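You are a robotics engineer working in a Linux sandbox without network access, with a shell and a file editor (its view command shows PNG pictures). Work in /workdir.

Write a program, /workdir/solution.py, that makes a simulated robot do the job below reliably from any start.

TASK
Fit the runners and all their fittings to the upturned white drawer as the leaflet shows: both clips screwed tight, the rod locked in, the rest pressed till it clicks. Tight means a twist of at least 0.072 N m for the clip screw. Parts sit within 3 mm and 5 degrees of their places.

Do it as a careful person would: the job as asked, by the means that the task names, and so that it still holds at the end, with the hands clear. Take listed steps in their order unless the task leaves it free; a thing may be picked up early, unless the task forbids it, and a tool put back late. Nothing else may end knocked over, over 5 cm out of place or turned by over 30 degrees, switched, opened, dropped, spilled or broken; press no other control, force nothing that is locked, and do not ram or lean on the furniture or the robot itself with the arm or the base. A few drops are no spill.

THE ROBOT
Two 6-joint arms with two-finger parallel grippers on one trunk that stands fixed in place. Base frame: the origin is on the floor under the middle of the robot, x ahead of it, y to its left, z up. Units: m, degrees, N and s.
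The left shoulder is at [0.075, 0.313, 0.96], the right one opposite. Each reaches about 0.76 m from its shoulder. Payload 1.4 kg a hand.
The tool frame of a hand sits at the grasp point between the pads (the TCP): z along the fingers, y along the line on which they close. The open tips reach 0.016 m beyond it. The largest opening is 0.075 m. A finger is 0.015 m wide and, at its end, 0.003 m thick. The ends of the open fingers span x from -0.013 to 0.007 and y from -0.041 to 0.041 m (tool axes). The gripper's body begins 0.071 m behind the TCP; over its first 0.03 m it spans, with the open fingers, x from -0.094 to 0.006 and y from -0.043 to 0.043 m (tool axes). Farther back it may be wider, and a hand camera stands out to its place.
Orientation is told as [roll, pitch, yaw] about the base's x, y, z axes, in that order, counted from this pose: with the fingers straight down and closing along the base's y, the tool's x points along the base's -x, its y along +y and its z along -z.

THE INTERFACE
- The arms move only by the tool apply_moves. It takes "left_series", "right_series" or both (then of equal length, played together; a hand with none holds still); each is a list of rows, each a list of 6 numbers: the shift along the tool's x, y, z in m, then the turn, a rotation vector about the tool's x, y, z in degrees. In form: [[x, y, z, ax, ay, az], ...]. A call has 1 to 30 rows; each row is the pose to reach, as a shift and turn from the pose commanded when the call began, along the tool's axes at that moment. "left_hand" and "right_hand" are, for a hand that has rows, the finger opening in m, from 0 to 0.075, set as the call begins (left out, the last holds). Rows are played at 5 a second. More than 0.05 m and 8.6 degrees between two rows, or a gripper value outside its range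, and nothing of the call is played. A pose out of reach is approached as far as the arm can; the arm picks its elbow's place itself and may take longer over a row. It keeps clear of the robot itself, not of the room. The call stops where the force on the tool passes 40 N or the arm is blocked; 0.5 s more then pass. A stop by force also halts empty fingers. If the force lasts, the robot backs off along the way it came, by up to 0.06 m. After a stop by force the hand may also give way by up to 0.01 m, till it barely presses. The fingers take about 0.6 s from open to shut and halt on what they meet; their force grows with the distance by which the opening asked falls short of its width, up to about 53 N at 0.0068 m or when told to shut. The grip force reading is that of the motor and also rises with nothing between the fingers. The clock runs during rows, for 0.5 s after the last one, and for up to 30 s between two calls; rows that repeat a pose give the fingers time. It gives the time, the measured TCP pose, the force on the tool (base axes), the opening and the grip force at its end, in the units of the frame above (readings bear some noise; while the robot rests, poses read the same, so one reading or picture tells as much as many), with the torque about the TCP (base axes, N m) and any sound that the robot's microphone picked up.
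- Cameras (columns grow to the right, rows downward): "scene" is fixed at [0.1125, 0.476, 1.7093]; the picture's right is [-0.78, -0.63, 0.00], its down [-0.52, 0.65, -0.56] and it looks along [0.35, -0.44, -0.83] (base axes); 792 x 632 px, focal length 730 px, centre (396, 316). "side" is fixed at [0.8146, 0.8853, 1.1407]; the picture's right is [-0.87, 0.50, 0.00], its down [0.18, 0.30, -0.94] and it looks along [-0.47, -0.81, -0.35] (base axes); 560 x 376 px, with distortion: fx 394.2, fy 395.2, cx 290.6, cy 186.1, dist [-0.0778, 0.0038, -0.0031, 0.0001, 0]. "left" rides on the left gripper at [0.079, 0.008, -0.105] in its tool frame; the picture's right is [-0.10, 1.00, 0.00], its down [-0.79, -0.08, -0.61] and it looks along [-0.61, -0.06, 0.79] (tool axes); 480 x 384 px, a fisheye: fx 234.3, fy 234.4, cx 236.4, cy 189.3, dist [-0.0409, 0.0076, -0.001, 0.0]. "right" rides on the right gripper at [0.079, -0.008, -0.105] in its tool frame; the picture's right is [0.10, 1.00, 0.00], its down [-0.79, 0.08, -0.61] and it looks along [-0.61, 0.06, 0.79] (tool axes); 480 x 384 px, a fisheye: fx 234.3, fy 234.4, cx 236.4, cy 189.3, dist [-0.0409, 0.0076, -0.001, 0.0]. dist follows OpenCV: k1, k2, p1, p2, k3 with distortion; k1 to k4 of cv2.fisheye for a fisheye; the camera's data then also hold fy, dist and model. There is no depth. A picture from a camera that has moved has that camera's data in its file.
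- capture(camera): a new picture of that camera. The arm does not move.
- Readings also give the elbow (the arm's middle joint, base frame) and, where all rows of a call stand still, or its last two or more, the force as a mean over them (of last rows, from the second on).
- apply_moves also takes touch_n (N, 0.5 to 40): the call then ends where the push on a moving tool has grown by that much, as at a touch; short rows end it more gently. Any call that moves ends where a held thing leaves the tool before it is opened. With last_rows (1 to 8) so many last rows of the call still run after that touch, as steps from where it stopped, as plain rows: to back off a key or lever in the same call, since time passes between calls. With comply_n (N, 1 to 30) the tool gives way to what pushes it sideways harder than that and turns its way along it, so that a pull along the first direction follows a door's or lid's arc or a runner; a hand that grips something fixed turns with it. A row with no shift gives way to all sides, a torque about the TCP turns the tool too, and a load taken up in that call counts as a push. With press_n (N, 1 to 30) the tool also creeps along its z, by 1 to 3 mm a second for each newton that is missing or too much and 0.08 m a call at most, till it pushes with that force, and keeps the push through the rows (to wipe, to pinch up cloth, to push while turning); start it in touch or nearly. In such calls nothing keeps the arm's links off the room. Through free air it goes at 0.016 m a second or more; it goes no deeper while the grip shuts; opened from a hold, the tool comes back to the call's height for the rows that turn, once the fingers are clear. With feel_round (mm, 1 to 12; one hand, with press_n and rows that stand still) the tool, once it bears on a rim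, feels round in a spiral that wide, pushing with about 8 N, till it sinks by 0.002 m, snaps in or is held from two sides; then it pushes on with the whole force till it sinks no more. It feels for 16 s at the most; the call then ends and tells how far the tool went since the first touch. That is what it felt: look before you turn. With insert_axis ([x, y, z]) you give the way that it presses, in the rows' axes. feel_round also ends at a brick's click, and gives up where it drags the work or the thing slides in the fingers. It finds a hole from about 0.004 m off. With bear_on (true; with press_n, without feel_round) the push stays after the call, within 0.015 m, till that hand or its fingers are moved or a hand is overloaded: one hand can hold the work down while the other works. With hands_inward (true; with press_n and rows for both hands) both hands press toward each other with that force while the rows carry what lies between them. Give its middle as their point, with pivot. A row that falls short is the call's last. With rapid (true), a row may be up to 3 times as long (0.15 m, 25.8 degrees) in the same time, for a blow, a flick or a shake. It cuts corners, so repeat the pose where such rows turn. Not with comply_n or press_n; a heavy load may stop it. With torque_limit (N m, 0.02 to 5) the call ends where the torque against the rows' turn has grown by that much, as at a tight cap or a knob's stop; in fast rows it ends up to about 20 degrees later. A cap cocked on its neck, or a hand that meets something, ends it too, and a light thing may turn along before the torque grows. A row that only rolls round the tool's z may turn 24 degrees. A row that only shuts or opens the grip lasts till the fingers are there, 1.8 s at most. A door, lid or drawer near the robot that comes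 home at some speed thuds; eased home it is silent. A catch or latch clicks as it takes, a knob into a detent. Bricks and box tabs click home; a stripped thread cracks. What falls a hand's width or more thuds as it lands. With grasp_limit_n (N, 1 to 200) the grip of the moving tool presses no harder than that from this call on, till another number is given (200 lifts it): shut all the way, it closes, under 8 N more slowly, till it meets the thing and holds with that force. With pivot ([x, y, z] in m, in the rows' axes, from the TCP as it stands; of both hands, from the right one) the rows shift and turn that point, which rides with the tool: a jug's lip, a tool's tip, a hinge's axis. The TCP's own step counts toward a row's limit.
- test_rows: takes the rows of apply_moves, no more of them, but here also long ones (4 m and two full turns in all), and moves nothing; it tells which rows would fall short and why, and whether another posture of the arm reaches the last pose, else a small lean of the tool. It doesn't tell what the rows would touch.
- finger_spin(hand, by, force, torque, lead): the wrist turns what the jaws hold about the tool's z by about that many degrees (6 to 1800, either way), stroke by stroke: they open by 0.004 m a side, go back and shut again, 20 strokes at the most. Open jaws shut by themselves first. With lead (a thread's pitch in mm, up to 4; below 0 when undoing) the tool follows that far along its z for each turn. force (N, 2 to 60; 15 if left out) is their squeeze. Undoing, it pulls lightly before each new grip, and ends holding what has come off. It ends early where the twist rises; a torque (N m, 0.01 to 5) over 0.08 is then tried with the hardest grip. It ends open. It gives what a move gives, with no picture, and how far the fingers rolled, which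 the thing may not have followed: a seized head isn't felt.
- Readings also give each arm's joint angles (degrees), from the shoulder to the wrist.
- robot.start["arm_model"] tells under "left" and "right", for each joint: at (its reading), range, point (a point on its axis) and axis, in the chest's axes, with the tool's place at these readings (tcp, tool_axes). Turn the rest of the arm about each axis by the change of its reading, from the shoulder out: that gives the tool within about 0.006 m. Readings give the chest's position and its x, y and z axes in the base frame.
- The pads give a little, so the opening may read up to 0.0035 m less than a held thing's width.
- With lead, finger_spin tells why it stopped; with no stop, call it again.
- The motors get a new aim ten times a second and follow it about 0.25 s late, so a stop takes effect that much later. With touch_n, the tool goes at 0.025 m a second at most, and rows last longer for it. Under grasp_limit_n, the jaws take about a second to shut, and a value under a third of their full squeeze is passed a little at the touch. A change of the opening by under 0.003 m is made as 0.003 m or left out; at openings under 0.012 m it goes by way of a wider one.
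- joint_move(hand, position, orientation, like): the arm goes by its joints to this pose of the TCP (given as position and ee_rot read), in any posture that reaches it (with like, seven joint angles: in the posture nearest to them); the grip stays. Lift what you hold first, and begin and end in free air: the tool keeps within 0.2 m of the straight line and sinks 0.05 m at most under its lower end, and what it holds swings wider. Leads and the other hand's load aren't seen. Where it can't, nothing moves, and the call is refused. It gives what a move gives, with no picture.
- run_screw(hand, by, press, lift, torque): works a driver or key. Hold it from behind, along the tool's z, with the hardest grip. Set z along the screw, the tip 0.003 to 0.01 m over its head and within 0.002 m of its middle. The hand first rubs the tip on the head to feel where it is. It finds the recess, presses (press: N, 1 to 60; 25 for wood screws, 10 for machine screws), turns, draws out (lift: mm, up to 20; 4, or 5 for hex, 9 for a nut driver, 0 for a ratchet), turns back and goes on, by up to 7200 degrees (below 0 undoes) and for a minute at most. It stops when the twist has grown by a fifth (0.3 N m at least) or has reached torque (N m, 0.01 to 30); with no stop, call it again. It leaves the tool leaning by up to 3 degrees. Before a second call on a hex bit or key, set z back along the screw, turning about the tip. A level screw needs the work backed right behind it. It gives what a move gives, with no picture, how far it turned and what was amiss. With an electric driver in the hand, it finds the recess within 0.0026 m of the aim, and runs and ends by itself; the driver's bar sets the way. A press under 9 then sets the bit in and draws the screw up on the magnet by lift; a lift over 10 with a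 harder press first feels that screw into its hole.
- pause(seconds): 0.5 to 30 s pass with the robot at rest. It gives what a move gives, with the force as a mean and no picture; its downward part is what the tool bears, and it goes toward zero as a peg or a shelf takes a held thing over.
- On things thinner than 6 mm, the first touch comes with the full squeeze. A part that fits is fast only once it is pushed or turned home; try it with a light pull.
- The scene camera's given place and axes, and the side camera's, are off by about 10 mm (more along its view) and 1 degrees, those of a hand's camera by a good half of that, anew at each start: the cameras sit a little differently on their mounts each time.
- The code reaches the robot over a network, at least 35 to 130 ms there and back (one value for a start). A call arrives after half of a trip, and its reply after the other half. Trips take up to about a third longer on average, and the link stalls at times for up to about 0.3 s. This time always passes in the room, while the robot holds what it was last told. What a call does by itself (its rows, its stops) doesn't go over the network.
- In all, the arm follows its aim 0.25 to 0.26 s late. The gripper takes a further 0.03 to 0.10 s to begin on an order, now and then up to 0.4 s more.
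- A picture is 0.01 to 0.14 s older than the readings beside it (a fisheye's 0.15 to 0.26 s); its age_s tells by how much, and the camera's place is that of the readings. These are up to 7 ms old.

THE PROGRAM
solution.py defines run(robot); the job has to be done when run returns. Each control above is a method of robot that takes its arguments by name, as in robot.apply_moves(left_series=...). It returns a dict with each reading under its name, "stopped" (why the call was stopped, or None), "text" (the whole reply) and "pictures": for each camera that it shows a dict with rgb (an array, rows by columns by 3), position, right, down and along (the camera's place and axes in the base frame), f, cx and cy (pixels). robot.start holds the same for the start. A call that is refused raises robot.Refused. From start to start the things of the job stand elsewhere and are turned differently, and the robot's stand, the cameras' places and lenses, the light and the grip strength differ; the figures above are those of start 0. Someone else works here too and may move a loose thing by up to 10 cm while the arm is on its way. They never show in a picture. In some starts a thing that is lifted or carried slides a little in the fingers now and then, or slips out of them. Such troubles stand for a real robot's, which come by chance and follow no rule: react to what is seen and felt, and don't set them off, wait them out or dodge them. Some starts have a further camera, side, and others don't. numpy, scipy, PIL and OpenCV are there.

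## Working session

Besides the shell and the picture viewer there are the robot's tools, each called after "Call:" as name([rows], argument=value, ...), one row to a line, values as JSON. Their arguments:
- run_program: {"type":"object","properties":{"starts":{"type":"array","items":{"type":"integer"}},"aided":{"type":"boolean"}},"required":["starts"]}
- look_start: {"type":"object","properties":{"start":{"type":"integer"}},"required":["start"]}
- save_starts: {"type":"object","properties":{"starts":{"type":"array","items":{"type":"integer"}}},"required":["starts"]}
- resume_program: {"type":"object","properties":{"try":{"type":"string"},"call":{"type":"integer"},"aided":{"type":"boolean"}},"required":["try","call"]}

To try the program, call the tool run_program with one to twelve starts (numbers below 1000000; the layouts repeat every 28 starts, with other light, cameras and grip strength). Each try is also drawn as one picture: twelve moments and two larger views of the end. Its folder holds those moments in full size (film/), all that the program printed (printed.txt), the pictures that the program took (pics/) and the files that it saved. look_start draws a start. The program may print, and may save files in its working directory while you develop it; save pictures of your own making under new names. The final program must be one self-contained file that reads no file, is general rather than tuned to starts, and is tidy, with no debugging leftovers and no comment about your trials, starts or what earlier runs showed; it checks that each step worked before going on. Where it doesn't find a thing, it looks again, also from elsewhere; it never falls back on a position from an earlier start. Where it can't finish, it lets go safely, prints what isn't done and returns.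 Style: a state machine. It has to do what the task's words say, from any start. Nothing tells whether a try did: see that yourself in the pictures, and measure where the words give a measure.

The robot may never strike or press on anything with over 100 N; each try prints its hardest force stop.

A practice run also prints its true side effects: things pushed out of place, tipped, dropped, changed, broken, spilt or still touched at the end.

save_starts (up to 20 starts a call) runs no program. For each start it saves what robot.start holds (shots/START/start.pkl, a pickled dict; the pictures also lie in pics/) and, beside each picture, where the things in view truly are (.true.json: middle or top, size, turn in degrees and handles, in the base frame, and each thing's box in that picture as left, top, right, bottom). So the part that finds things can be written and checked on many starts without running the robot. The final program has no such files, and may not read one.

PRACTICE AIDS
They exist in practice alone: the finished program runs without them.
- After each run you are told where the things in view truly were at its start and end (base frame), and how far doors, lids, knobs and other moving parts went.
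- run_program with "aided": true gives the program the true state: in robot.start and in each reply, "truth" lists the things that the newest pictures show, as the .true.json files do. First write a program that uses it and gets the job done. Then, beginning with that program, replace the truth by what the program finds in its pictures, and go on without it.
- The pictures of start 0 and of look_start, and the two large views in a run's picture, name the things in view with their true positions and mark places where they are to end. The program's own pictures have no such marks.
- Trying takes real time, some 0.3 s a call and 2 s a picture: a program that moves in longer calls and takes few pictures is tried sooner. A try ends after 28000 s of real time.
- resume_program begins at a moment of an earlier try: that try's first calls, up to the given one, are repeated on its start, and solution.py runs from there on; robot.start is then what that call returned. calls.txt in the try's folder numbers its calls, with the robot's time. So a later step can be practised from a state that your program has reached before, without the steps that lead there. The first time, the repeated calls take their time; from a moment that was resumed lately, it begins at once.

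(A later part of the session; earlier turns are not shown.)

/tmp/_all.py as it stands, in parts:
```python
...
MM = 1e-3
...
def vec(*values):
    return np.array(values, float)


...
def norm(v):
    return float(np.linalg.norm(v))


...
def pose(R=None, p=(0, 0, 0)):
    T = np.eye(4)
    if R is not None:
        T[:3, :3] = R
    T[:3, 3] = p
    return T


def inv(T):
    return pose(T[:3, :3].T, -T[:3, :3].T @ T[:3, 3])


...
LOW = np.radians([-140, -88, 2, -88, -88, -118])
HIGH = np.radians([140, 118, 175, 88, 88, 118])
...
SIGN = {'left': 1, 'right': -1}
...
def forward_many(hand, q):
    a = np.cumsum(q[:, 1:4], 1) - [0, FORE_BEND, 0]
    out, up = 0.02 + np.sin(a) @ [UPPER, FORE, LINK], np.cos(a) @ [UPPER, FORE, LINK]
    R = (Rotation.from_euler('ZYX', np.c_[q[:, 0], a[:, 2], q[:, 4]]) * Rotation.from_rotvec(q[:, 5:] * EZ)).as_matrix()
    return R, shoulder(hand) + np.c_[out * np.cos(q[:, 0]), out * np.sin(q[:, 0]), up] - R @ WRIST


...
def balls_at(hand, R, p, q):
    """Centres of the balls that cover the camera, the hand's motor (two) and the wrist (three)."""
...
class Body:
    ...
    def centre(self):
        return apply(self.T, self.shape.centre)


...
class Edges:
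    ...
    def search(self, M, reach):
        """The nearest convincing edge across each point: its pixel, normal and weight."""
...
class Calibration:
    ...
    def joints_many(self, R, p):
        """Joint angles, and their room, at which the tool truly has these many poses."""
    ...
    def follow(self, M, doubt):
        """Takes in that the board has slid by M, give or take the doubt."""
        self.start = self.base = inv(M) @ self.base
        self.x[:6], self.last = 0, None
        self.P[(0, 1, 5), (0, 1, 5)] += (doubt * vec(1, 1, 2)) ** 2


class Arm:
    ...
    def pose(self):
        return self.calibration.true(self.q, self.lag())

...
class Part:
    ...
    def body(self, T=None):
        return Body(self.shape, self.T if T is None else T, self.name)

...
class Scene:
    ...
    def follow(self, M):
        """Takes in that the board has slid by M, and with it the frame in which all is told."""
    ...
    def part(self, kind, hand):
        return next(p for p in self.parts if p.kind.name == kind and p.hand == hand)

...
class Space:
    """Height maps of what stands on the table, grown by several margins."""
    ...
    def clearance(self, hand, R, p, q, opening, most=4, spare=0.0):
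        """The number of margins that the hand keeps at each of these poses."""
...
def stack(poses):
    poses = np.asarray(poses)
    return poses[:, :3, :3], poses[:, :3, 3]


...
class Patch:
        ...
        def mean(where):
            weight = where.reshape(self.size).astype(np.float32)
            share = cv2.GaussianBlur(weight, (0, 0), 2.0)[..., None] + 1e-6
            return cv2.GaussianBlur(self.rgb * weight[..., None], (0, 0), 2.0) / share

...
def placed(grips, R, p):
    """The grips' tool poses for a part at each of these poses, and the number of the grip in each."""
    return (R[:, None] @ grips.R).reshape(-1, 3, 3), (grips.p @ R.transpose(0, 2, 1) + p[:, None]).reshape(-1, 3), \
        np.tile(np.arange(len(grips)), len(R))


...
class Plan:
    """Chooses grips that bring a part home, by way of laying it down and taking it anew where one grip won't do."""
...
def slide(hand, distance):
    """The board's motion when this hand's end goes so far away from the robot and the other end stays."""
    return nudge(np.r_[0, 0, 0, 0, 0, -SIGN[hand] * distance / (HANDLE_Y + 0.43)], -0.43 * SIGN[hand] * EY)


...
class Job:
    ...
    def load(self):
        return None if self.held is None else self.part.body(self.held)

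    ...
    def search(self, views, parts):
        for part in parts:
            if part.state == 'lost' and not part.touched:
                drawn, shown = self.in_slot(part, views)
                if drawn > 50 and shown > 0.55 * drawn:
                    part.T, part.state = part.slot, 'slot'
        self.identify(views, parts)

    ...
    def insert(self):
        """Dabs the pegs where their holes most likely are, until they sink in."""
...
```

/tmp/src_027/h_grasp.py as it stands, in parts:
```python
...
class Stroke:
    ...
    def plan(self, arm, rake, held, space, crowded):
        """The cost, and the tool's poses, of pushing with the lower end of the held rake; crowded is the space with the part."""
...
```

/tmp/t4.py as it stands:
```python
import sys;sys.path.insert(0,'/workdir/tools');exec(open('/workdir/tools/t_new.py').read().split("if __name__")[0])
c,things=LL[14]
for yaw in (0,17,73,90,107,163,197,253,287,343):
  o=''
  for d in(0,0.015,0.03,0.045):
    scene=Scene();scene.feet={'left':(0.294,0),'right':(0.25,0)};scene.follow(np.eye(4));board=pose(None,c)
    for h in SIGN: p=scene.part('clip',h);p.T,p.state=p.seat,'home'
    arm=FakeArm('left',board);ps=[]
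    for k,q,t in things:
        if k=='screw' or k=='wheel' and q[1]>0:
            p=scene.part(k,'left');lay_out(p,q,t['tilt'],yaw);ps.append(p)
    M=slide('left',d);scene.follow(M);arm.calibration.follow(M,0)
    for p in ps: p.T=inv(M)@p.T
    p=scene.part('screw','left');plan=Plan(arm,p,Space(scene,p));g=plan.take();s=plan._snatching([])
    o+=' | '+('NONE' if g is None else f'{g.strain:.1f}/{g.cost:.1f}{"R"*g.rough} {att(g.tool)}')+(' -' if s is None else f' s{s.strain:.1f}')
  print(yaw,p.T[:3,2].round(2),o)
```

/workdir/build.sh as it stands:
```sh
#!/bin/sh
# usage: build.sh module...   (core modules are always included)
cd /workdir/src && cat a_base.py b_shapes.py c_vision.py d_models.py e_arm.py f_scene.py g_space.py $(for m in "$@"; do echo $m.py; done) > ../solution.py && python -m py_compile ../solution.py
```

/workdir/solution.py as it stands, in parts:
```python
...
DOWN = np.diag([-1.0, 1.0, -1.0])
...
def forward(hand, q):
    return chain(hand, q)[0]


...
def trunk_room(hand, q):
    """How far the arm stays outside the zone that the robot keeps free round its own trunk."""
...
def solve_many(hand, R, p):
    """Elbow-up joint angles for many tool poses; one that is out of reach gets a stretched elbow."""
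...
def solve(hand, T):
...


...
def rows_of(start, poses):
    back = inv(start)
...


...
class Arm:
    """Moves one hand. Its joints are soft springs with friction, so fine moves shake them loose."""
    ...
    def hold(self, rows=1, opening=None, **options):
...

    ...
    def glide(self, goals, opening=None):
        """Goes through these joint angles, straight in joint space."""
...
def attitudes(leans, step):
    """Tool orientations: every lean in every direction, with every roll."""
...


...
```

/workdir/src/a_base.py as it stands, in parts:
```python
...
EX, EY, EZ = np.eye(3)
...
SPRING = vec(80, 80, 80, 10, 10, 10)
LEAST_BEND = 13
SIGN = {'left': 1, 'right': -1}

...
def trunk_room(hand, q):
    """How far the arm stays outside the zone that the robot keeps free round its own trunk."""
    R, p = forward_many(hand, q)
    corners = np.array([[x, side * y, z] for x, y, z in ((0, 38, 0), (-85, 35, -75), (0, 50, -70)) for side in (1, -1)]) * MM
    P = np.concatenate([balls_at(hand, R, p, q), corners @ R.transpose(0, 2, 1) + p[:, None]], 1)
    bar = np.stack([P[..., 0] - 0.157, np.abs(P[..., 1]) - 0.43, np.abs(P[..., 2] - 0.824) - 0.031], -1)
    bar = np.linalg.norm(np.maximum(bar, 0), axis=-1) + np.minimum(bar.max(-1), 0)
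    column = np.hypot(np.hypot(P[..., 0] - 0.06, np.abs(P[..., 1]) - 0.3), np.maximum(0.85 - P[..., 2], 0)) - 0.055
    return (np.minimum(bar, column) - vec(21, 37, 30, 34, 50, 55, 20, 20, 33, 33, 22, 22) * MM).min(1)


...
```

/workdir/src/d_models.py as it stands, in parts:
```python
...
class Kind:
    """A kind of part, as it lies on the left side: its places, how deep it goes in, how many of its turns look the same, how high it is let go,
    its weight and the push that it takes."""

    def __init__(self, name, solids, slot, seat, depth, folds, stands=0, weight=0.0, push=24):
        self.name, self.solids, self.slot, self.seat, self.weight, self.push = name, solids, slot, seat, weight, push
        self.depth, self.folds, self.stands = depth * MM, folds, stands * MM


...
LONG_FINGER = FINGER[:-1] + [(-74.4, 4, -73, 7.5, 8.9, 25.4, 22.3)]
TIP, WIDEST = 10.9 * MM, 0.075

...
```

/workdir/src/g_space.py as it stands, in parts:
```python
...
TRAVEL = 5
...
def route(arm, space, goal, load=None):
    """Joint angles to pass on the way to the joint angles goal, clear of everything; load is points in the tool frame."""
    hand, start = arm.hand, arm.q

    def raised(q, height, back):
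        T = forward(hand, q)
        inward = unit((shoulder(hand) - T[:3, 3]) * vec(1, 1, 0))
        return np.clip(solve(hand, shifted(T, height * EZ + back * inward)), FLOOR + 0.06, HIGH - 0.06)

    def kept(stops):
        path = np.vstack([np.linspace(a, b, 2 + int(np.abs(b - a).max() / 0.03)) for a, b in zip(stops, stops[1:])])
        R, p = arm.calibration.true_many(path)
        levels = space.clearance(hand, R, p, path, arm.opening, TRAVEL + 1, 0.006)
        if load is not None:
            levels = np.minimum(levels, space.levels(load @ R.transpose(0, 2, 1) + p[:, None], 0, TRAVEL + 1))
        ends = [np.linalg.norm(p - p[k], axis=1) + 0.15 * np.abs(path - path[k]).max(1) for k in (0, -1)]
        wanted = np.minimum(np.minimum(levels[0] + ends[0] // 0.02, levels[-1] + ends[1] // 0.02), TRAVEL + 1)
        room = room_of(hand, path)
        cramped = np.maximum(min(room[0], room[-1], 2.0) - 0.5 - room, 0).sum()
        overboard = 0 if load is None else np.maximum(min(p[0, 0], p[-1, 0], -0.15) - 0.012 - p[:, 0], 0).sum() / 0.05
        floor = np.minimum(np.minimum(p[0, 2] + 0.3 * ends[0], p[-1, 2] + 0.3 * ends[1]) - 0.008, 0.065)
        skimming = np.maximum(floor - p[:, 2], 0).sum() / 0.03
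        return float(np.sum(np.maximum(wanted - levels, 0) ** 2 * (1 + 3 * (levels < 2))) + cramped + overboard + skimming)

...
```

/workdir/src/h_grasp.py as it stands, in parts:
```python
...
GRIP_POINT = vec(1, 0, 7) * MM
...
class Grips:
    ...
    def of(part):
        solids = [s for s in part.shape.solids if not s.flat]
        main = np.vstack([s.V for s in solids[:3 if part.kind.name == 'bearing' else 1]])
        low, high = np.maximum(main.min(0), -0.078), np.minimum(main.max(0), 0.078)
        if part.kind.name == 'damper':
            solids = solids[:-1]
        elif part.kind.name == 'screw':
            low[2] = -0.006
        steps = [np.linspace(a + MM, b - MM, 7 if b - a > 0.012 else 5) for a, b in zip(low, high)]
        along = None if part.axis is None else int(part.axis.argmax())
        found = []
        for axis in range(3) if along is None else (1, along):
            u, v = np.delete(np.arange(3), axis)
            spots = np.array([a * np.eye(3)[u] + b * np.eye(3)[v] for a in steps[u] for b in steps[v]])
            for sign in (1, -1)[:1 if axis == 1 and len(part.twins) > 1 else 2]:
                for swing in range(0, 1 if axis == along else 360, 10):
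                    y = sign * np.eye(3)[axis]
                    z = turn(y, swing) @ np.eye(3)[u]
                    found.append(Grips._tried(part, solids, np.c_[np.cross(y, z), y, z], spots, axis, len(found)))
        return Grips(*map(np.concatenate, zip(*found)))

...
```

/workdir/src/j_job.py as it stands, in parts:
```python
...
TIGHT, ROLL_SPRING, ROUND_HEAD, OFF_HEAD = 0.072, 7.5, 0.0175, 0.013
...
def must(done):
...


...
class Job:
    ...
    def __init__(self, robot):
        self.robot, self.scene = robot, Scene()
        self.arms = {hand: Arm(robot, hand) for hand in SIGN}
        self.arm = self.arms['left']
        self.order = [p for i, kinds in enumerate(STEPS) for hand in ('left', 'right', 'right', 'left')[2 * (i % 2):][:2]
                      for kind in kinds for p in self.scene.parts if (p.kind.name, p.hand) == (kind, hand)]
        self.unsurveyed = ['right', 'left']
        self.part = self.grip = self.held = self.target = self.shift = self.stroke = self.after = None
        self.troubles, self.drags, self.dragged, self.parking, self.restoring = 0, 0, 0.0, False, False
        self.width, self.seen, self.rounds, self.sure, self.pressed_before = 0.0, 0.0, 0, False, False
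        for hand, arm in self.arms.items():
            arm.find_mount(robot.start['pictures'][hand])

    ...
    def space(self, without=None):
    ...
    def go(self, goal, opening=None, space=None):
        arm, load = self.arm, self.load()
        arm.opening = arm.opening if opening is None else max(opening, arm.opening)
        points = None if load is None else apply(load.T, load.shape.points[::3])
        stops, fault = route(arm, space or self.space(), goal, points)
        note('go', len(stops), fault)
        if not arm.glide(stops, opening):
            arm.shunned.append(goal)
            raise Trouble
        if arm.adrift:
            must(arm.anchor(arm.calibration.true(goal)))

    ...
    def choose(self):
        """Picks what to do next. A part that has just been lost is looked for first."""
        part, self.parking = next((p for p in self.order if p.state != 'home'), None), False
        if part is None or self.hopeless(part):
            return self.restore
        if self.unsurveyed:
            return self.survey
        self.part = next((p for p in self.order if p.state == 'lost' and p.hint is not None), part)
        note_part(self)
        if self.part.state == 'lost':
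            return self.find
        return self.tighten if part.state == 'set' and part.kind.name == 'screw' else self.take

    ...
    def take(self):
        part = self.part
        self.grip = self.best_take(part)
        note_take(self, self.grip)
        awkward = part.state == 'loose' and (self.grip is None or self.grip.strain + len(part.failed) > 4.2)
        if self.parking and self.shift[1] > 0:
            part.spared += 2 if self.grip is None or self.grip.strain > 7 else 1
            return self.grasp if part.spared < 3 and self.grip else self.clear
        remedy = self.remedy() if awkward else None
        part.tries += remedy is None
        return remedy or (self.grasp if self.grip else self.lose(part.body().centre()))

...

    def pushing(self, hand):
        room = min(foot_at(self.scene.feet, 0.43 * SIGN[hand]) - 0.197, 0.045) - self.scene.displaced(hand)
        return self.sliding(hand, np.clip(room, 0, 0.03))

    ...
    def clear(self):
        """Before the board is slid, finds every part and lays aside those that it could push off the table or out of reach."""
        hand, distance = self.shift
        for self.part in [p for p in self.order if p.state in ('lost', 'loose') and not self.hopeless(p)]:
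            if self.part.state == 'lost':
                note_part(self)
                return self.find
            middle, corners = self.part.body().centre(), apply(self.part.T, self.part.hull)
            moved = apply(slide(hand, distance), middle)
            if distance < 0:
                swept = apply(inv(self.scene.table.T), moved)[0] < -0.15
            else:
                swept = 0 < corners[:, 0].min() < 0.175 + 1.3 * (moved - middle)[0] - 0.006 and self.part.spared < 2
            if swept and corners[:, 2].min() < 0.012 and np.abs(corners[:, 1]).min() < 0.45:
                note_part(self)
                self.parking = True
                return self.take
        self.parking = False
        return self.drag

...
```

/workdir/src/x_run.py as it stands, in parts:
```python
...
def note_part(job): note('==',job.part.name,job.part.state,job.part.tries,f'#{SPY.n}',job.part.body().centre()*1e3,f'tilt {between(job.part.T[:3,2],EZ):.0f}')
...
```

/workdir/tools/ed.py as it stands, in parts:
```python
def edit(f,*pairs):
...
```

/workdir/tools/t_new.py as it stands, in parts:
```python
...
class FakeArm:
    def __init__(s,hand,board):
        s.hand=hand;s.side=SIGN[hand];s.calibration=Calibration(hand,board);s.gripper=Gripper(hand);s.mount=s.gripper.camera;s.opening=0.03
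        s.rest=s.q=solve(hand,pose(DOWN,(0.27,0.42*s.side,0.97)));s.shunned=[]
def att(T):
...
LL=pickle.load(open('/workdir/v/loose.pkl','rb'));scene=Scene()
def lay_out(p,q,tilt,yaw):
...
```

```bash
cd /workdir; export OMP_NUM_THREADS=1; sed -i "s/if k=='screw' or k=='wheel' and q\[1\]>0:/if k=='screw':/" /tmp/t4.py; python /tmp/t4.py; ls tools
```

```text
0 [-0.99 -0.05  0.14]  | NONE - | NONE - | 6.9/17.8 lean28f cz0.0 s9.1 | 5.8/16.5 lean28f cz0.0 s7.0
17 [-0.93 -0.34  0.14]  | NONE - | NONE - | 9.7/21.1R lean35f cz-0.0 s9.7 | 5.7/16.4 lean28f cz0.0 s9.3
73 [-0.24 -0.96  0.14]  | NONE - | NONE - | 6.4/17.4 lean28f cz0.0 - | 5.7/16.4 lean28f cz0.0 -
90 [ 0.05 -0.99  0.14]  | NONE - | NONE - | 9.3/21.0 lean38f cz0.0 - | 8.9/20.5 lean38f cz0.0 -
107 [ 0.34 -0.93  0.14]  | NONE - | NONE - | NONE - | NONE -
163 [ 0.96 -0.24  0.14]  | NONE - | NONE - | 10.7/22.2R lean35f cz-0.0 s10.7 | 9.4/20.8R lean35f cz-0.0 s9.4
197 [0.93 0.34 0.14]  | NONE - | NONE - | NONE - | NONE -
253 [0.24 0.96 0.14]  | NONE - | NONE - | 10.8/22.4 lean32f cz-0.0 - | 6.4/18.0 lean32f cz-0.0 -
287 [-0.34  0.93  0.14]  | NONE - | NONE - | NONE - | NONE -
343 [-0.96  0.24  0.14]  | NONE - | NONE - | NONE - | NONE -
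__pycache__
a.py
b.py
ba.py
brief.py
c.py
c2.py
c3.py
c4.py
crops.py
dev.py
e.py
ed.py
fake.py
fit_grip.py
fit_grip2.py
fit_scene.py
gm.py
lg.sh
loose.py
m.py
o1.py
o2.py
pm.py
st.py
sv.py
t1.py
t_all.py
t_board.py
t_crop.py
t_far.py
t_far2.py
t_leaf.py
t_mount.py
t_new.py
t_plan.py
t_rake.py
t_reg.py
t_remedy.py
t_right.py
t_run.py
t_run2.py
t_sight.py
t_sight2.py
t_spots.py
t_tip.py
t_trunk.py
v_spots.py
vq.py
zv.py
```

```bash
cd /workdir; cat tools/t_trunk.py | head -50; cat src/x_probe.py; ls v/*.pkl; ls runs | head -100 | tr '\n' ' '
```

```text
import sys;sys.path.insert(0,'/workdir/tools');from dev import *
load('a_base','b_shapes','c_vision','d_models','e_arm','f_scene','g_space')
folder='/workdir/runs/'+sys.argv[1];L=logged(folder);ims=[];board=pose(None,[float(a) for a in sys.argv[2].split(',')]+[.72])
for a in sys.argv[3:]:
    n=int(a);v,d=view_of(folder,n,L);v.T=board@v.T;print(n,v.T[:3,3])
    im=draw(v,[],1.0)
    for z,col in((.793,(0,255,0)),(.855,(0,0,255))):
        for P in(np.array([[.157,y,z] for y in np.arange(-.43,.43,.005)]),np.array([[x,s*.43,z] for x in np.arange(-.1,.157,.005) for s in(1,-1)])):
            for p in v.project(P):
                if abs(p).max()<2000: cv2.circle(im,(int(p[0]),int(p[1])),1,col,-1)
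    cv2.putText(im,a,(3,14),0,0.5,(0,255,0),1);ims.append(im)
grid(ims,3)

def run(robot):
    rng=np.random.default_rng(START);h='left';a=Arm(robot,h,np.eye(4));a.glide([a.rest]);out=[]
    q0=solve(h,pose(DOWN,(0.36,0.3,0.9)));a.glide([q0])
    while len(out)<260:
        R=VIEW_ATTITUDES[rng.integers(len(VIEW_ATTITUDES))];p=vec(rng.uniform(0.05,0.33),rng.uniform(-0.05,0.62),rng.uniform(0.72,0.95))
        q=solve(h,pose(R,p))
        if room_of(q[None])[0]<3 or abs(q[5])>1.7: continue
        path=np.linspace(q0,q,31)[1:]
        r=robot.test_rows(left_series=rows_of(a.command,[forward(h,x) for x in path]))
        out.append((path,r['text']))
    pickle.dump(out,open('probe.pkl','wb'))
v/cams.pkl
v/fk.pkl
v/grip.pkl
v/grip2.pkl
v/loose.pkl
v/scene.pkl
003_start15 004_start0 005_start15 005_start20 006_start20 007_start16 008_start10 009_start10 010_start10 010_start16 011_start16 012_start1 012_start2 012_start3 012_start4 012_start5 012_start6 012_start7 013_start10 013_start38 014_start10 014_start122 014_start150 014_start38 014_start66 014_start94 015_start196 015_start197 015_start198 015_start199 015_start200 015_start201 015_start202 015_start203 015_start204 015_start205 015_start206 015_start207 016_start196 017_start53 017_start55 017_start66 017_start83 018_start53 018_start55 018_start66 018_start83 019_start55 020_start66 021_start66 022_start53 022_start66 023_start53 024_start1 024_start30 024_start33 024_start4 025_start1 025_start30 025_start33 026_start1 026_start30 027_start0 027_start14 027_start15 027_start19 027_start22 027_start25 027_start3 027_start4 028_start0 028_start1 028_start26 029_start0 029_start26 030_start1124 030_start1134 030_start1140 030_start280 030_start283 030_start287 030_start293 030_start301 030_start302 031_start340 031_start345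 031_start352 031_start355 031_start361 031_start364 031_start366 031_start369 031_start371 031_start386 
```

```bash
cd /workdir; export OMP_NUM_THREADS=1; ls runs/*/probe.pkl; cat > /tmp/t5.py <<'E'
import sys;sys.path.insert(0,'/workdir/tools');exec(open('/workdir/tools/t_new.py').read().split("if __name__")[0])
import re
out=[o for f in glob.glob('/workdir/runs/*/probe.pkl') for o in pickle.load(open(f,'rb'))]
print(len(out));print([t for p,t in out if 'body' in t][0][:700])
def parts(hand,q):
    R, p = forward_many(hand, q)
    corners = np.array([[x, side * y, z] for x, y, z in ((0, 38, 0), (-85, 35, -75), (0, 50, -70)) for side in (1, -1)]) * MM
    P = np.concatenate([balls_at(hand, R, p, q), corners @ R.transpose(0, 2, 1) + p[:, None]], 1)
    bar = np.stack([P[..., 0] - 0.157, np.abs(P[..., 1]) - 0.43, np.abs(P[..., 2] - 0.824) - 0.031], -1)
    bar = np.linalg.norm(np.maximum(bar, 0), axis=-1) + np.minimum(bar.max(-1), 0)
    column = np.hypot(np.hypot(P[..., 0] - 0.06, np.abs(P[..., 1]) - 0.3), np.maximum(0.85 - P[..., 2], 0)) - 0.055
    return (np.minimum(bar, column) - vec(21, 37, 30, 34, 50, 55, 20, 20, 33, 33, 22, 22) * MM)*1e3
rows=[]
for path,t in out:
    m=re.search(r'rows? (\d+)[^.;]*?(own|body|itself)',t)
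    if m:
        k=int(m[1])-1
        if k<1: continue
        D=parts('left',path[k-1:k+1]);i=D[1].argmin();rows.append((i,D[0].min(),D[1].min()))
rows=np.array(rows)
for i in range(12):
    r=rows[rows[:,0]==i]
    if len(r): print(i,len(r),'last ok',np.percentile(r[:,1],[0,10,50,90]).round(),'first bad',np.percentile(r[:,2],[10,50,90,100]).round())
E
python /tmp/t5.py
```

```text
runs/016_start196/probe.pkl
260
left hand would fall short: row 28, 29, 30 (row 28: the arm would meet the robot's body; short by 0.006 m and 4.0 degrees; no clear posture reaches the last pose from here)
0 26 last ok [-59. -12.   1.   7.] first bad [-20.  -6.  -0.   3.]
3 3 last ok [ 5.  7. 11. 16.] first bad [-5. -5. -1.  1.]
5 3 last ok [-63. -55. -25.  -1.] first bad [-66. -32.  -8.  -2.]
6 20 last ok [-7. -2.  2.  7.] first bad [-10.  -6.  -1.   2.]
7 27 last ok [-6. -5.  2. 10.] first bad [-15.  -7.  -1.  12.]
8 4 last ok [-9. -5.  7. 13.] first bad [-14.  -1.   9.  12.]
9 10 last ok [-6. -2.  5. 14.] first bad [-16. -10.  -0.  11.]
10 6 last ok [-4. -1.  2.  6.] first bad [-6. -2.  2.  3.]
11 10 last ok [-13.  -7.  -1.  12.] first bad [-14.  -8.   0.   3.]
```

```bash
cd /workdir; export OMP_NUM_THREADS=1; cat > /tmp/t6.py <<'E'
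import sys;sys.path.insert(0,'/workdir/tools');exec(open('/workdir/tools/t_new.py').read().split("if __name__")[0])
exec('def parts'+open('/tmp/t5.py').read().split('def parts')[1].split('rows=[]')[0])
c,things=LL[14]
for yaw in (287,270,305,343,17):
  for d in(0.045,):
    scene=Scene();scene.feet={'left':(0.294,0),'right':(0.25,0)};scene.follow(np.eye(4));board=pose(None,c)
    for h in SIGN: p=scene.part('clip',h);p.T,p.state=p.seat,'home'
    arm=FakeArm('left',board);ps=[]
    for k,q,t in things:
        if k=='screw': p=scene.part(k,'left');lay_out(p,q,t['tilt'],yaw);ps.append(p)
    M=slide('left',d);scene.follow(M);arm.calibration.follow(M,0)
    for p in ps: p.T=inv(M)@p.T
    p=scene.part('screw','left');sp=Space(scene,p);plan=Plan(arm,p,sp);G=plan.grips
    R,P,g=placed(G,p.T[:3,:3]@p.twins,np.tile(p.T[:3,3],(len(p.twins),1)))
    q,room=arm.calibration.joints_many(R,P);lim=np.degrees(np.minimum(q-LOW,HIGH-q).min(1))
    at=np.flatnonzero((lim>1)&(R[:,2,2]<-0.2));lv=sp.clearance('left',R[at],P[at],q[at],G.span[g[at]]+0.0054);at=at[lv>0];lv=lv[lv>0]
    D=parts('left',q[at]);print(yaw,len(at))
    for i in np.argsort(-D.min(1))[:4]: print('  ',D[i].round(),lv[i],np.degrees(q[at[i]]).round(),att(pose(R[at[i]])),R[at[i]][:,2].round(2),f'w{G.width[g[at[i]]]*1e3:.0f} c{G.cost[g[at[i]]]:.1f}')
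E
python /tmp/t6.py
```

```text
287 36
   [  6.  56.  78.  87. 123. 113.  35.  52.  72.  91.   0.  47.] 2 [ 75.  43. 129.  37.  17. -28.] lean32f cz-0.0 [ 0.18 -0.5  -0.85] w9 c2.9
   [  6.  54.  76.  86. 121. 111.  35.  53.  70.  90.  -2.  46.] 1 [ 74.  43. 129.  36.  17. -29.] lean32f cz-0.0 [ 0.18 -0.5  -0.85] w9 c1.6
   [  8.  54.  76.  85. 120. 112.  33.  51.  69.  89.  -2.  46.] 4 [ 74.  42. 129.  36.  17. -29.] lean32f cz-0.0 [ 0.18 -0.5  -0.85] w9 c3.0
   [  5.  41.  59.  67. 102.  96.  34.  52.  60.  81. -12.  41.] 4 [ 71.  34. 137.  27.  13. -33.] lean22f cz-0.0 [ 0.13 -0.35 -0.93] w9 c2.9
270 32
   [  8.  60.  82.  92. 127. 120.  33.  55.  84.  94.  15.  53.] 4 [ 66.  44. 123.  42.  12. -20.] lean32f cz-0.0 [ 0.03 -0.53 -0.85] w9 c3.0
   [  7.  62.  85.  95. 129. 122.  35.  56.  86.  97.  17.  54.] 2 [ 66.  45. 123.  42.  12. -20.] lean32f cz-0.0 [ 0.03 -0.53 -0.85] w9 c2.9
   [  7.  60.  83.  93. 127. 120.  35.  56.  85.  95.  15.  53.] 1 [ 66.  45. 123.  42.  12. -20.] lean32f cz-0.0 [ 0.03 -0.53 -0.85] w9 c1.6
   [  3.  47.  65.  73. 109. 103.  34.  56.  75.  86.   4.  48.] 4 [ 64.  36. 132.  32.   9. -24.] lean22f cz-0.0 [ 0.02 -0.38 -0.93] w9 c2.9
305 49
   [ -5.  57.  79.  90. 120. 120.  46.  39.  83. 100.   9.  45.] 1 [ 91.  58. 122.  45.  33. -11.] lean53f cz-0.3 [ 0.59 -0.54 -0.6 ] w9 c2.8
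   [  5.  51.  74.  85. 118. 110.  36.  49.  60.  94. -11.  48.] 1 [ 86.  49. 128.  38.  25. -31.] lean42f cz-0.0 [ 0.41 -0.53 -0.74] w9 c2.9
   [ -1.  29.  46.  50.  90.  74.  44.  37.  49.  76. -12.  23.] 1 [ 89.  38. 142.  20.  29. -25.] lean35f cz-0.3 [ 0.49 -0.3  -0.82] w9 c3.0
   [  6.  49.  72.  83. 116. 109.  35.  48.  58.  92. -13.  46.] 4 [ 86.  49. 129.  38.  25. -31.] lean42f cz-0.0 [ 0.41 -0.53 -0.74] w9 c3.3
343 91
   [  4.  58.  79.  87. 122. 111.  42.  35.  95.  75.  38.   4.] 1 [ 20.  37. 138.  28. -17.  34.] lean28f cz0.0 [-0.45  0.11 -0.88] w9 c2.8
   [  4.  56.  77.  85. 120. 110.  42.  35.  93.  73.  36.   2.] 1 [ 21.  37. 138.  28. -17.  34.] lean28f cz0.0 [-0.45  0.11 -0.88] w9 c2.8
   [  6.  55.  75.  84. 119. 109.  40.  33.  91.  71.  35.   0.] 3 [ 21.  36. 139.  28. -17.  35.] lean28f cz0.0 [-0.45  0.11 -0.88] w9 c3.1
   [  5.  55.  75.  83. 118. 108.  41.  35.  91.  71.  35.  -0.] 2 [ 21.  37. 139.  27. -17.  35.] lean28f cz0.0 [-0.45  0.11 -0.88] w9 c1.7
17 74
   [  7.  55.  76.  85. 118. 113.  36.  35.  82.  91.  25.  29.] 3 [ 35.  40. 129.  37.  -8.  16.] lean28f cz0.0 [-0.44 -0.16 -0.88] w9 c3.1
   [  5.  55.  76.  85. 118. 112.  38.  37.  82.  91.  25.  29.] 2 [ 35.  40. 129.  37.  -8.  16.] lean28f cz0.0 [-0.44 -0.16 -0.88] w9 c1.7
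   [  5.  57.  78.  87. 120. 114.  39.  37.  84.  93.  26.  31.] 1 [ 35.  41. 129.  37.  -8.  16.] lean28f cz0.0 [-0.44 -0.16 -0.88] w9 c2.8
   [  5.  59.  80.  88. 122. 116.  39.  38.  86.  95.  28.  33.] 1 [ 34.  41. 128.  38.  -8.  16.] lean28f cz0.0 [-0.44 -0.16 -0.88] w9 c2.8
```

```bash
cd /workdir; cat > src/x_probe.py <<'E'

def run(robot):
    h='left';a=Arm(robot,h);a.glide([a.rest]);b=Arm(robot,'right');b.glide([b.rest]);out=[]
    q0=solve(h,pose(DOWN,(0.33,0.42,0.92)));a.glide([q0]);A=attitudes(range(15,50,3),5);A=A[(A[:,2,0]>0.1)&(np.abs(A[:,2,1])<0.3)]
    for opening in(0.016,0.075):
        a.hold(4,opening);rng=np.random.default_rng(1);n=0
        while n<110:
            R=A[rng.integers(len(A))];y=rng.uniform(0.3,0.47);xs=np.linspace(0.215,0.131,29)
            P=np.c_[xs,0*xs+y,0*xs+0.724]-R@vec(0,0,.008);q=solve_many(h,np.repeat(R[None],29,0),P)
            if np.degrees(np.minimum(q-LOW,HIGH-q).min())<3 or trunk_room(h,q[:1])[0]<0.012 or trunk_room(h,q[-1:])[0]>-0.01: continue
            r=robot.test_rows(left_series=rows_of(a.command,[forward(h,x) for x in [(q[0]+q0)/2]+list(q)]))
            out.append((opening,q,r['text']));n+=1
    pickle.dump(out,open('probe.pkl','wb'))
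E
cp solution.py bak/solution_031.py; echo "def note(*a): pass" > src/x_quiet.py; sh build.sh x_dev x_quiet x_probe
```

```text
(no output)
```

Call:
run_program(starts=[14], aided=true)

```text
start 14: the program ran to its end; ended at 38 s after 225 calls; force stops 0; side effects: none; picture: runs/032_start14/film.png
truly, at the start (base frame, m): left locking clip middle [0.238, 0.37, 0.741], turned -90.0 degrees; right locking clip middle [0.238, -0.2, 0.741], turned -90.0 degrees; pinion rod middle [0.353, 0.48, 0.756], turned 0.0 degrees; clip screw middle [0.168, 0.415, 0.723], turned -107.0 degrees; release lever middle [0.542, 0.37, 0.727], turned 172.0 degrees; height wheel middle [0.17, 0.468, 0.73], turned 167.0 degrees; left runner middle [0.353, 0.297, 0.754], turned -90.0 degrees; end buffer middle [0.306, 0.546, 0.728], turned -157.0 degrees; soft close damper middle [0.419, 0.36, 0.743], turned -90.0 degrees; white rod bearing middle [0.393, 0.415, 0.746], turned -90.0 degrees; rod lock middle [0.458, 0.415, 0.74], turned -90.0 degrees; clip screw middle [0.218, -0.26, 0.739], turned -90.0 degrees; release lever middle [0.322, -0.2, 0.743], turned -90.0 degrees; height wheel middle [0.273, -0.26, 0.739], turned -90.0 degrees; right runner middle [0.353, -0.127, 0.754], turned -90.0 degrees; end buffer middle [0.539, -0.193, 0.728], turned 103.0 degrees
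truly, at the end (base frame, m): left locking clip middle [0.238, 0.37, 0.741], turned -90.0 degrees; right locking clip middle [0.238, -0.2, 0.741], turned -90.0 degrees; pinion rod middle [0.353, 0.48, 0.756], turned 0.0 degrees; clip screw middle [0.168, 0.415, 0.723], turned -107.0 degrees; release lever middle [0.542, 0.37, 0.727], turned 172.0 degrees; height wheel middle [0.17, 0.468, 0.73], turned 167.0 degrees; left runner middle [0.353, 0.297, 0.754], turned -90.0 degrees; end buffer middle [0.306, 0.546, 0.728], turned -157.0 degrees; soft close damper middle [0.419, 0.36, 0.743], turned -90.0 degrees; white rod bearing middle [0.393, 0.415, 0.746], turned -90.0 degrees; rod lock middle [0.458, 0.415, 0.74], turned -90.0 degrees; clip screw middle [0.218, -0.26, 0.739], turned -90.0 degrees; release lever middle [0.322, -0.2, 0.743], turned -90.0 degrees; height wheel middle [0.273, -0.26, 0.739], turned -90.0 degrees; right runner middle [0.353, -0.127, 0.754], turned -90.0 degrees; end buffer middle [0.539, -0.193, 0.728], turned 103.0 degrees
```

```bash
cd /workdir; export OMP_NUM_THREADS=1; cat > /tmp/t7.py <<'E'
import sys;sys.path.insert(0,'/workdir/tools');exec(open('/workdir/tools/t_new.py').read().split("if __name__")[0])
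import re
exec('def parts'+open('/tmp/t5.py').read().split('def parts')[1].split('rows=[]')[0])
out=pickle.load(open('/workdir/runs/032_start14/probe.pkl','rb'));res={}
for o,q,t in out:
    m=re.search(r'\(row (\d+): ([^;]*)',t)
    k=int(m[1])-2 if m else 29
    res.setdefault(o,[]).append((k,q,m and m[2]))
A,B=res[0.016],res[0.075]
print('diff',np.bincount([min(max(a[0]-b[0]+3,0),12) for a,b in zip(A,B)]),set(a[2] for a in A))
for name,L in(('narrow',A),('wide',B)):
    rows=[]
    for k,q,_ in L:
        if 0<k<29: D=parts('left',q[k-1:k+1]).mean(0);rows.append(D)
    rows=np.array(rows);print(name,len(rows))
    for i in range(12):
        r=rows[rows.argmin(1)==i]
        if len(r): print(i,len(r),np.sort(r[:,i]).round()[::max(1,len(r)//14)])
    print('min of each',rows.min(0).round())
E
python /tmp/t7.py
```

```text
diff [ 0  0  3 47  1  2  3  3  8  5  7 12 19] {None, "the arm would meet the robot's body"}
narrow 99
0 10 [-14.  -6.  -5.  -5.  -5.  -4.  -4.  -4.  -3.  -3.]
10 20 [-24. -24. -24. -23. -23. -22. -22. -20. -20. -20. -19. -19. -18. -17. -16. -15. -11. -11. -11.  -8.]
11 69 [-31. -26. -26. -24. -23. -23. -22. -21. -20. -18. -17. -15. -15. -13. -11. -10.  -9.  -6.]
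min of each [-14.  -3.   4.   7.  48.  12.  31.  30.   2.  -1. -24. -31.]
wide 104
0 15 [-14.  -7.  -6.  -6.  -5.  -5.  -5.  -5.  -4.  -4.  -4.  -3.  -3.  -3.   0.]
10 21 [-17. -14. -11.  -9.  -8.  -7.  -7.  -5.  -5.  -5.  -4.  -4.  -3.  -3.  -3.   0.   0.   0.   1.   1.   1.]
11 68 [-23. -20. -18. -15. -13. -11. -10.  -9.  -7.  -4.  -3.  -2.  -1.  -1.   1.   1.   3.]
min of each [-14.  -3.   4.   7.  48.  12.  31.  31.  22.  25. -17. -23.]
```

```bash
cd /workdir; export OMP_NUM_THREADS=1; cat > /tmp/t8.py <<'E'
import sys;sys.path.insert(0,'/workdir/tools');exec(open('/workdir/tools/t_new.py').read().split("if __name__")[0])
import re
from scipy.optimize import least_squares
Q,O,OKQ,OKO=[],[],[],[]
for o,q,t in pickle.load(open('/workdir/runs/032_start14/probe.pkl','rb')):
    m=re.search(r'\(row (\d+): ([^;]*)',t);k=int(m[1])-2 if m else 29
    if 0<k<29: Q.append(q[k-1:k+1].mean(0));O.append(o)
    if k>0: OKQ.append(q[k-1]);OKO.append(o)
n1=len(Q)
for path,t in pickle.load(open('/workdir/runs/016_start196/probe.pkl','rb')):
    m=re.search(r"\(row (\d+): the arm would meet the robot's body",t)
    if m and int(m[1])>1: k=int(m[1])-1;Q.append(path[k-1:k+1].mean(0));O.append(0.075)
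Q,O=np.array(Q),np.array(O)
def dist(q,o,pts):
    R,p=forward_many('left',q)
    C=np.array([[x,s*y,z] for x,y,z,f in pts for s in(1,-1)])*MM;F=np.array([s*f for x,y,z,f in pts for s in(1,-1)])
    P=np.concatenate([balls_at('left',R,p,q),C@R.transpose(0,2,1)+p[:,None]+F[:,None]*o[:,None,None]/2*R[:,None,:,1]],1)
    bar=np.stack([P[...,0]-0.157,np.abs(P[...,1])-0.43,np.abs(P[...,2]-0.824)-0.031],-1)
    bar=np.linalg.norm(np.maximum(bar,0),axis=-1)+np.minimum(bar.max(-1),0)
    column=np.hypot(np.hypot(P[...,0]-0.06,np.abs(P[...,1])-0.3),np.maximum(0.85-P[...,2],0))-0.055
    return np.minimum(bar,column)*1e3
def report(pts,m):
    D=dist(Q,O,pts)-np.r_[m[:6],np.repeat(m[6:],2)];d=D.min(1)
    for nm,s in(('narrow',(O<.02)),('wide',(O>.02)&(np.arange(len(O))<n1)),('old',np.arange(len(O))>=n1)): print(nm,np.percentile(d[s],[0,5,25,50,75,95,100]).round(1),np.bincount(D[s].argmin(1)))
pts=[(5,2,5,1),(7,14,-34,1),(8,24,-62,1),(-45,18,-42,1),(-88,24,-68,1),(0,37,-83,0),(-84,37,-83,0)]
def f(m):
    d=(dist(Q,O,pts)-np.r_[m[:6],np.repeat(m[6:],2)]).min(1);d=np.where(np.arange(len(d))>=n1,0.4,1)*d
    return np.r_[np.where(d>0,2.5*d,0.7*d),0.3*(m-m0)]
m0=np.array([19,37,30,34,50,55]+[12]*7,float);m=least_squares(f,m0,loss='soft_l1',f_scale=2).x;print(m.round());report(pts,m.round())
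E
python /tmp/t8.py
```

```text
[19. 35. 30. 41. 50. 56. 15. 18.  6. 18. 14.  4. 35.]
narrow [-11.8  -5.6  -3.1  -2.   -0.4   2.1   6.1] [31  1  0  0  0  0  0  0  0  0 10 43  0  0  0  0  2  9  1  2]
wide [-11.8  -4.6  -2.8  -1.7  -0.3   1.    2.4] [25  1  0  0  0  0  0  0  8 16 13 33  0  0  0  0  0  8]
old [-70.  -16.9  -8.4  -4.6  -0.7   3.7  18.1] [25  1  0  4  0  3 15 16  9 14  1  2  1  5  1  4  0  0  3  5]
```

```bash
cd /workdir; export OMP_NUM_THREADS=1; grep -n "joints_many\|room_of\|trunk_room" src/[a-j]_*.py | cut -c1-190
```

```text
src/a_base.py:156:def trunk_room(hand, q):
src/a_base.py:167:def room_of(hand, q):
src/a_base.py:173:        room[near] = np.minimum(room[near], trunk_room(hand, q[near]) / (2.5 * MM))
src/e_arm.py:64:    def joints_many(self, R, p):
src/e_arm.py:71:        return q, np.where(bent[:, 2] > FORE_BEND + 0.05, room_of(self.hand, q), -10)
src/e_arm.py:74:        q = self.joints_many(T[None, :3, :3], T[None, :3, 3])[0][0]
src/e_arm.py:76:        return self.joints_many(T[None, :3, :3], T[None, :3, 3])[0][0]
src/g_space.py:146:        room = room_of(hand, path)
src/g_space.py:189:    q, room = arm.calibration.joints_many(R, p)
src/h_grasp.py:110:        q, room = arm.calibration.joints_many(R[at], p[at])
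src/h_grasp.py:113:        room = np.minimum(room, arm.calibration.joints_many(R[at], p[at] + rise * EZ)[1])
src/h_grasp.py:188:            pushing = loaded(self.arm.hand, self.arm.calibration.joints_many(R[at], p[at])[0], pegs, -part.kind.push * EZ)
src/h_grasp.py:189:            cost[at] += np.clip(5 - room_of(self.arm.hand, pushing), 0, 30)
src/h_grasp.py:327:        R = R[self.arm.calibration.joints_many(R, (middle + nearest) / 2 - R @ GRIP_POINT)[1] > 1]
src/h_grasp.py:342:        q, room = self.arm.calibration.joints_many(R, p)
src/h_grasp.py:419:        q, room = arm.calibration.joints_many(R, p)
src/h_grasp.py:421:            moved, reaching = arm.calibration.joints_many(R, p + shift * EX)
src/h_grasp.py:423:            room = np.minimum(room, np.minimum(reaching, room_of(arm.hand, pulling) + 2))
src/h_grasp.py:447:            q, room = arm.calibration.joints_many(R[at], p) if len(at) else (None, at)
src/h_grasp.py:455:                qs, rooms = arm.calibration.joints_many(Rs, ps)
src/j_job.py:95:        q, room = arm.calibration.joints_many(R, p)
src/j_job.py:121:        poses = [P for P, room in zip(poses, arm.calibration.joints_many(*stack(poses))[1]) if room > -1] or poses[:1]
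src/j_job.py:724:            q, room = arm.calibration.joints_many(R, p)
```

```bash
cd /workdir; export OMP_NUM_THREADS=1; cat > /tmp/e4.py <<'E'
import sys;sys.path.insert(0,'/workdir/tools');from ed import edit
edit('d_models.py',("TIP, WIDEST = 10.9 * MM, 0.075","TIP = 10.9 * MM"),
 (('    """A kind of part, as it lies',"\n\n    def __init__"),'''    """A kind of part, as it lies on the left side: its places, how deep it goes in, how many of its turns look the same,
    how high it is let go, its weight and the push that it takes."""'''))
edit('a_base.py',
 ("LEAST_BEND = 13\n","LEAST_BEND, WIDEST = 13, 0.075\nHAND_CORNERS = np.array([[x, side * y, z, side * moves, margin] for side in (1, -1) for x, y, z, moves, margin in (\n    (5, 2, 5, 1, 15), (7, 14, -34, 1, 18), (8, 24, -62, 1, 7), (-45, 18, -42, 1, 18), (-88, 24, -68, 1, 14),\n    (0, 37, -83, 0, 5), (-84, 37, -83, 0, 35))])\n"),
 (("def trunk_room(hand, q):","    bar = np.stack"),'''def trunk_room(hand, q, opening):
    """How far the arm stays outside the zone that the robot keeps free round its own trunk."""
    R, p = forward_many(hand, q)
    spread = HAND_CORNERS[:, 3:4] * (R[:, :, 1] * opening[:, None] / 2)[:, None]
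    P = np.concatenate([balls_at(hand, R, p, q), HAND_CORNERS[:, :3] * MM @ R.transpose(0, 2, 1) + p[:, None] + spread], 1)
'''),
 ("vec(21, 37, 30, 34, 50, 55, 20, 20, 33, 33, 22, 22) * MM","np.r_[19, 36, 30, 41, 50, 56, HAND_CORNERS[:, 4]] * MM"),
 ("def room_of(hand, q):","def room_of(hand, q, opening=WIDEST):"),
 ("trunk_room(hand, q[near]) / (2.5 * MM))","trunk_room(hand, q[near], np.broadcast_to(opening, len(q))[near]) / (2.5 * MM))"))
edit('e_arm.py',("def joints_many(self, R, p):","def joints_many(self, R, p, opening=WIDEST):"),("room_of(self.hand, q), -10)","room_of(self.hand, q, opening), -10)"))
edit('g_space.py',("    hand, start = arm.hand, arm.q\n","    hand, start, opening = arm.hand, arm.q, max(arm.opening, arm.width)\n"),
 ("space.clearance(hand, R, p, path, arm.opening, TRAVEL","space.clearance(hand, R, p, path, opening, TRAVEL"),("room = room_of(hand, path)","room = room_of(hand, path, opening)"))
edit('h_grasp.py',
 ("q, room = arm.calibration.joints_many(R[at], p[at])\n","q, room = arm.calibration.joints_many(R[at], p[at], span[at] + 0.012)\n"),
 ("joints_many(R[at], p[at] + rise * EZ)[1]","joints_many(R[at], p[at] + rise * EZ, span[at] + 0.012)[1]"),
 ("room_of(self.arm.hand, pushing), 0, 30)","room_of(self.arm.hand, pushing, grips.width[g[at]]), 0, 30)"),
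 ("(middle + nearest) / 2 - R @ GRIP_POINT)[1] > 1]","(middle + nearest) / 2 - R @ GRIP_POINT, 0.03)[1] > 1]"),
 ("q, room = self.arm.calibration.joints_many(R, p)\n","q, room = self.arm.calibration.joints_many(R, p, opening)\n"),
 ("q, room = arm.calibration.joints_many(R[at], p) if len(at)","q, room = arm.calibration.joints_many(R[at], p, 0.0) if len(at)"),
 ("joints_many(Rs, ps)","joints_many(Rs, ps, 0.0)"),
 ("for swing in range(0, 1 if axis == along else 360, 10):","for swing in range(0, 1 if axis == along else 360, 5 if part.kind.name == 'screw' else 10):"))
edit('j_job.py',
 ("""        arm, load = self.arm, self.load()
        arm.opening =""","""        arm, load = self.arm, self.load()
        if opening is not None and opening > arm.opening and room_of(arm.hand, arm.q[None], opening)[0] < 0:
            self.go(goal, None, space)
            must(arm.hold(3, opening))
            return
        arm.opening ="""),
 ("""        q, room = arm.calibration.joints_many(R, p)
        levels = space.clearance(arm.hand, R, p, q, arm.width if opening is None else opening, TRAVEL + 1)""",
  """        width = arm.width if opening is None else opening
        q, room = arm.calibration.joints_many(R, p, width)
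        levels = space.clearance(arm.hand, R, p, q, width, TRAVEL + 1)"""),
 ("arm.calibration.joints_many(*stack(poses))[1])","arm.calibration.joints_many(*stack(poses), arm.width)[1])"),
 ("            q, room = arm.calibration.joints_many(R, p)\n","            q, room = arm.calibration.joints_many(R, p, ROUND_HEAD)\n"),
 (("        if self.parking and self.shift[1] > 0:","        part.tries += remedy is None"),'''        if self.parking == 'if it can be':
            part.spared += 1 if self.grip else 2
            return self.grasp if self.grip else self.choose
        remedy = self.remedy() or self.make_room() if awkward else None
'''),
 ("    def pushing(self, hand):",'''    def make_room(self):
        """The state that lays aside a loose part which keeps the hand from this one, or None."""
        middle = self.part.body().centre()
        for other in self.order:
            close = other is not self.part and norm(other.body().centre() - middle) < 0.09 + other.shape.radius
            if close and other.state == 'loose' and other.spared < 2 and (self.grip is None or self.grip.strain > 6):
                self.part, self.parking = other, 'if it can be'
                note_part(self)
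                return self.take
        return None

    def pushing(self, hand):'''),
 ("                self.parking = True\n","                self.parking = 'by all means' if distance < 0 else 'if it can be'\n"),
 ("        self.parking = False\n        return self.drag","        return self.drag"),
 ("if p.state != 'home'), None), False","if p.state != 'home'), None), None"),
 ("self.restoring = 0, 0, 0.0, False, False","self.restoring = 0, 0, 0.0, None, False"))
E
python /tmp/e4.py; sed -i 's/s.opening=0.03$/s.opening=s.width=0.03/' tools/t_new.py; python /tmp/t4.py
```

```text
0 [-0.99 -0.05  0.14]  | NONE - | NONE - | NONE - | 14.1/25.6R lean25f cz-0.0 s14.1
17 [-0.93 -0.34  0.14]  | NONE - | NONE - | NONE - | NONE -
73 [-0.24 -0.96  0.14]  | NONE - | NONE - | NONE - | NONE -
90 [ 0.05 -0.99  0.14]  | NONE - | NONE - | NONE - | NONE -
107 [ 0.34 -0.93  0.14]  | NONE - | NONE - | NONE - | NONE -
163 [ 0.96 -0.24  0.14]  | NONE - | NONE - | NONE - | 10.8/22.2R lean25f cz0.0 s10.8
197 [0.93 0.34 0.14]  | NONE - | NONE - | NONE - | 6.1/16.2 lean22f cz-0.0 s10.7
253 [0.24 0.96 0.14]  | NONE - | NONE - | NONE - | NONE -
287 [-0.34  0.93  0.14]  | NONE - | NONE - | NONE - | NONE -
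343 [-0.96  0.24  0.14]  | NONE - | NONE - | NONE - | NONE -
```

```bash
cd /workdir; export OMP_NUM_THREADS=1; cat > /tmp/t6.py <<'E'
import sys;sys.path.insert(0,'/workdir/tools');exec(open('/workdir/tools/t_new.py').read().split("if __name__")[0])
import inspect
src=open('/workdir/src/a_base.py').read();src=src[src.index('def trunk_room'):src.index('def room_of')].replace('trunk_room','parts').replace(' * MM).min(1)',' * MM)*1e3');exec(src)
c,things=LL[14]
for yaw in (287,270,343):
  for d in(0.045,):
    scene=Scene();scene.feet={'left':(0.294,0),'right':(0.25,0)};scene.follow(np.eye(4));board=pose(None,c)
    for h in SIGN: p=scene.part('clip',h);p.T,p.state=p.seat,'home'
    arm=FakeArm('left',board);ps=[]
    for k,q,t in things:
        if k=='screw': p=scene.part(k,'left');lay_out(p,q,t['tilt'],yaw);ps.append(p)
    M=slide('left',d);scene.follow(M);arm.calibration.follow(M,0)
    for p in ps: p.T=inv(M)@p.T
    p=scene.part('screw','left');sp=Space(scene,p);plan=Plan(arm,p,sp);G=plan.grips
    R,P,g=placed(G,p.T[:3,:3]@p.twins,np.tile(p.T[:3,3],(len(p.twins),1)))
    q,room=arm.calibration.joints_many(R,P);lim=np.degrees(np.minimum(q-LOW,HIGH-q).min(1))
    at=np.flatnonzero((lim>1)&(R[:,2,2]<-0.2));lv=sp.clearance('left',R[at],P[at],q[at],G.span[g[at]]+0.0054);at=at[lv>0];lv=lv[lv>0]
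    D=parts('left',q[at],np.full(len(at),0.021));print(yaw,len(at))
    for i in np.argsort(-D.min(1))[:4]: print('  ',D[i].round(),lv[i],np.degrees(q[at[i]]).round(),att(pose(R[at[i]])),f'c{G.cost[g[at[i]]]:.1f}')
E
python /tmp/t6.py
```

```text
287 80
   [  8.  63.  86.  91. 131. 122.  41.   8.  15.  54.  98.  34.  76.  46.  26.  46.  69. 117.  63.  96.] 1 [ 76.  47. 124.  42.  18. -26.] lean37f cz-0.0 c2.9
   [  8.  61.  85.  89. 129. 120.  41.   7.  13.  52.  97.  32.  74.  46.  25.  45.  67. 115.  61.  95.] 1 [ 76.  47. 125.  41.  18. -26.] lean37f cz-0.0 c1.6
   [ 10.  61.  84.  89. 128. 120.  40.   6.  13.  51.  96.  32.  73.  45.  24.  45.  66. 114.  61.  94.] 4 [ 76.  47. 125.  41.  18. -26.] lean37f cz-0.0 c3.0
   [  9.  59.  82.  87. 126. 118.  40.   5.  11.  50.  94.  30.  71.  45.  24.  44.  65. 113.  60.  92.] 4 [ 75.  47. 125.  41.  19. -26.] lean37f cz-0.0 c2.1
270 69
   [  9.  69.  93.  98. 137. 131.  41.  12.  27.  62. 112.  48.  91.  47.  31.  53.  74. 122.  69. 102.] 1 [ 67.  50. 118.  47.  13. -18.] lean37f cz-0.0 c2.9
   [ 11.  67.  91.  96. 135. 129.  39.   9.  25.  60. 109.  46.  89.  46.  30.  52.  71. 119.  68.  99.] 4 [ 67.  49. 118.  47.  14. -19.] lean37f cz-0.0 c3.0
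   [  9.  68.  91.  96. 135. 129.  41.  11.  25.  61. 110.  46.  89.  48.  31.  52.  72. 120.  68. 100.] 1 [ 67.  50. 118.  47.  14. -19.] lean37f cz-0.0 c1.6
   [ 10.  65.  89.  94. 133. 127.  40.   8.  23.  58. 108.  44.  87.  46.  30.  51.  70. 118.  66.  98.] 4 [ 67.  49. 119.  47.  14. -19.] lean37f cz-0.0 c2.1
343 181
   [  6.  59.  79.  80. 122. 110.  43.  16.  35.  66. 115.  53.  95.  42.   7.  13.  52.  96.  30.  73.] 1 [ 20.  37. 138.  28. -17.  34.] lean28f cz0.0 c2.8
   [  6.  57.  77.  78. 120. 109.  42.  15.  33.  64. 113.  51.  93.  42.   6.  11.  50.  94.  28.  71.] 1 [ 21.  37. 138.  28. -17.  34.] lean28f cz0.0 c2.8
   [  7.  56.  75.  76. 118. 107.  42.  13.  31.  62. 111.  49.  91.  42.   5.   9.  48.  92.  26.  70.] 2 [ 21.  37. 139.  27. -17.  35.] lean28f cz0.0 c1.7
   [  4.  52.  69.  69. 111. 102.  43.  13.  30.  61. 110.  46.  89.  43.   4.   7.  47.  90.  23.  68.] 1 [ 22.  33. 142.  24. -14.  37.] lean23f cz0.0 c2.6
```

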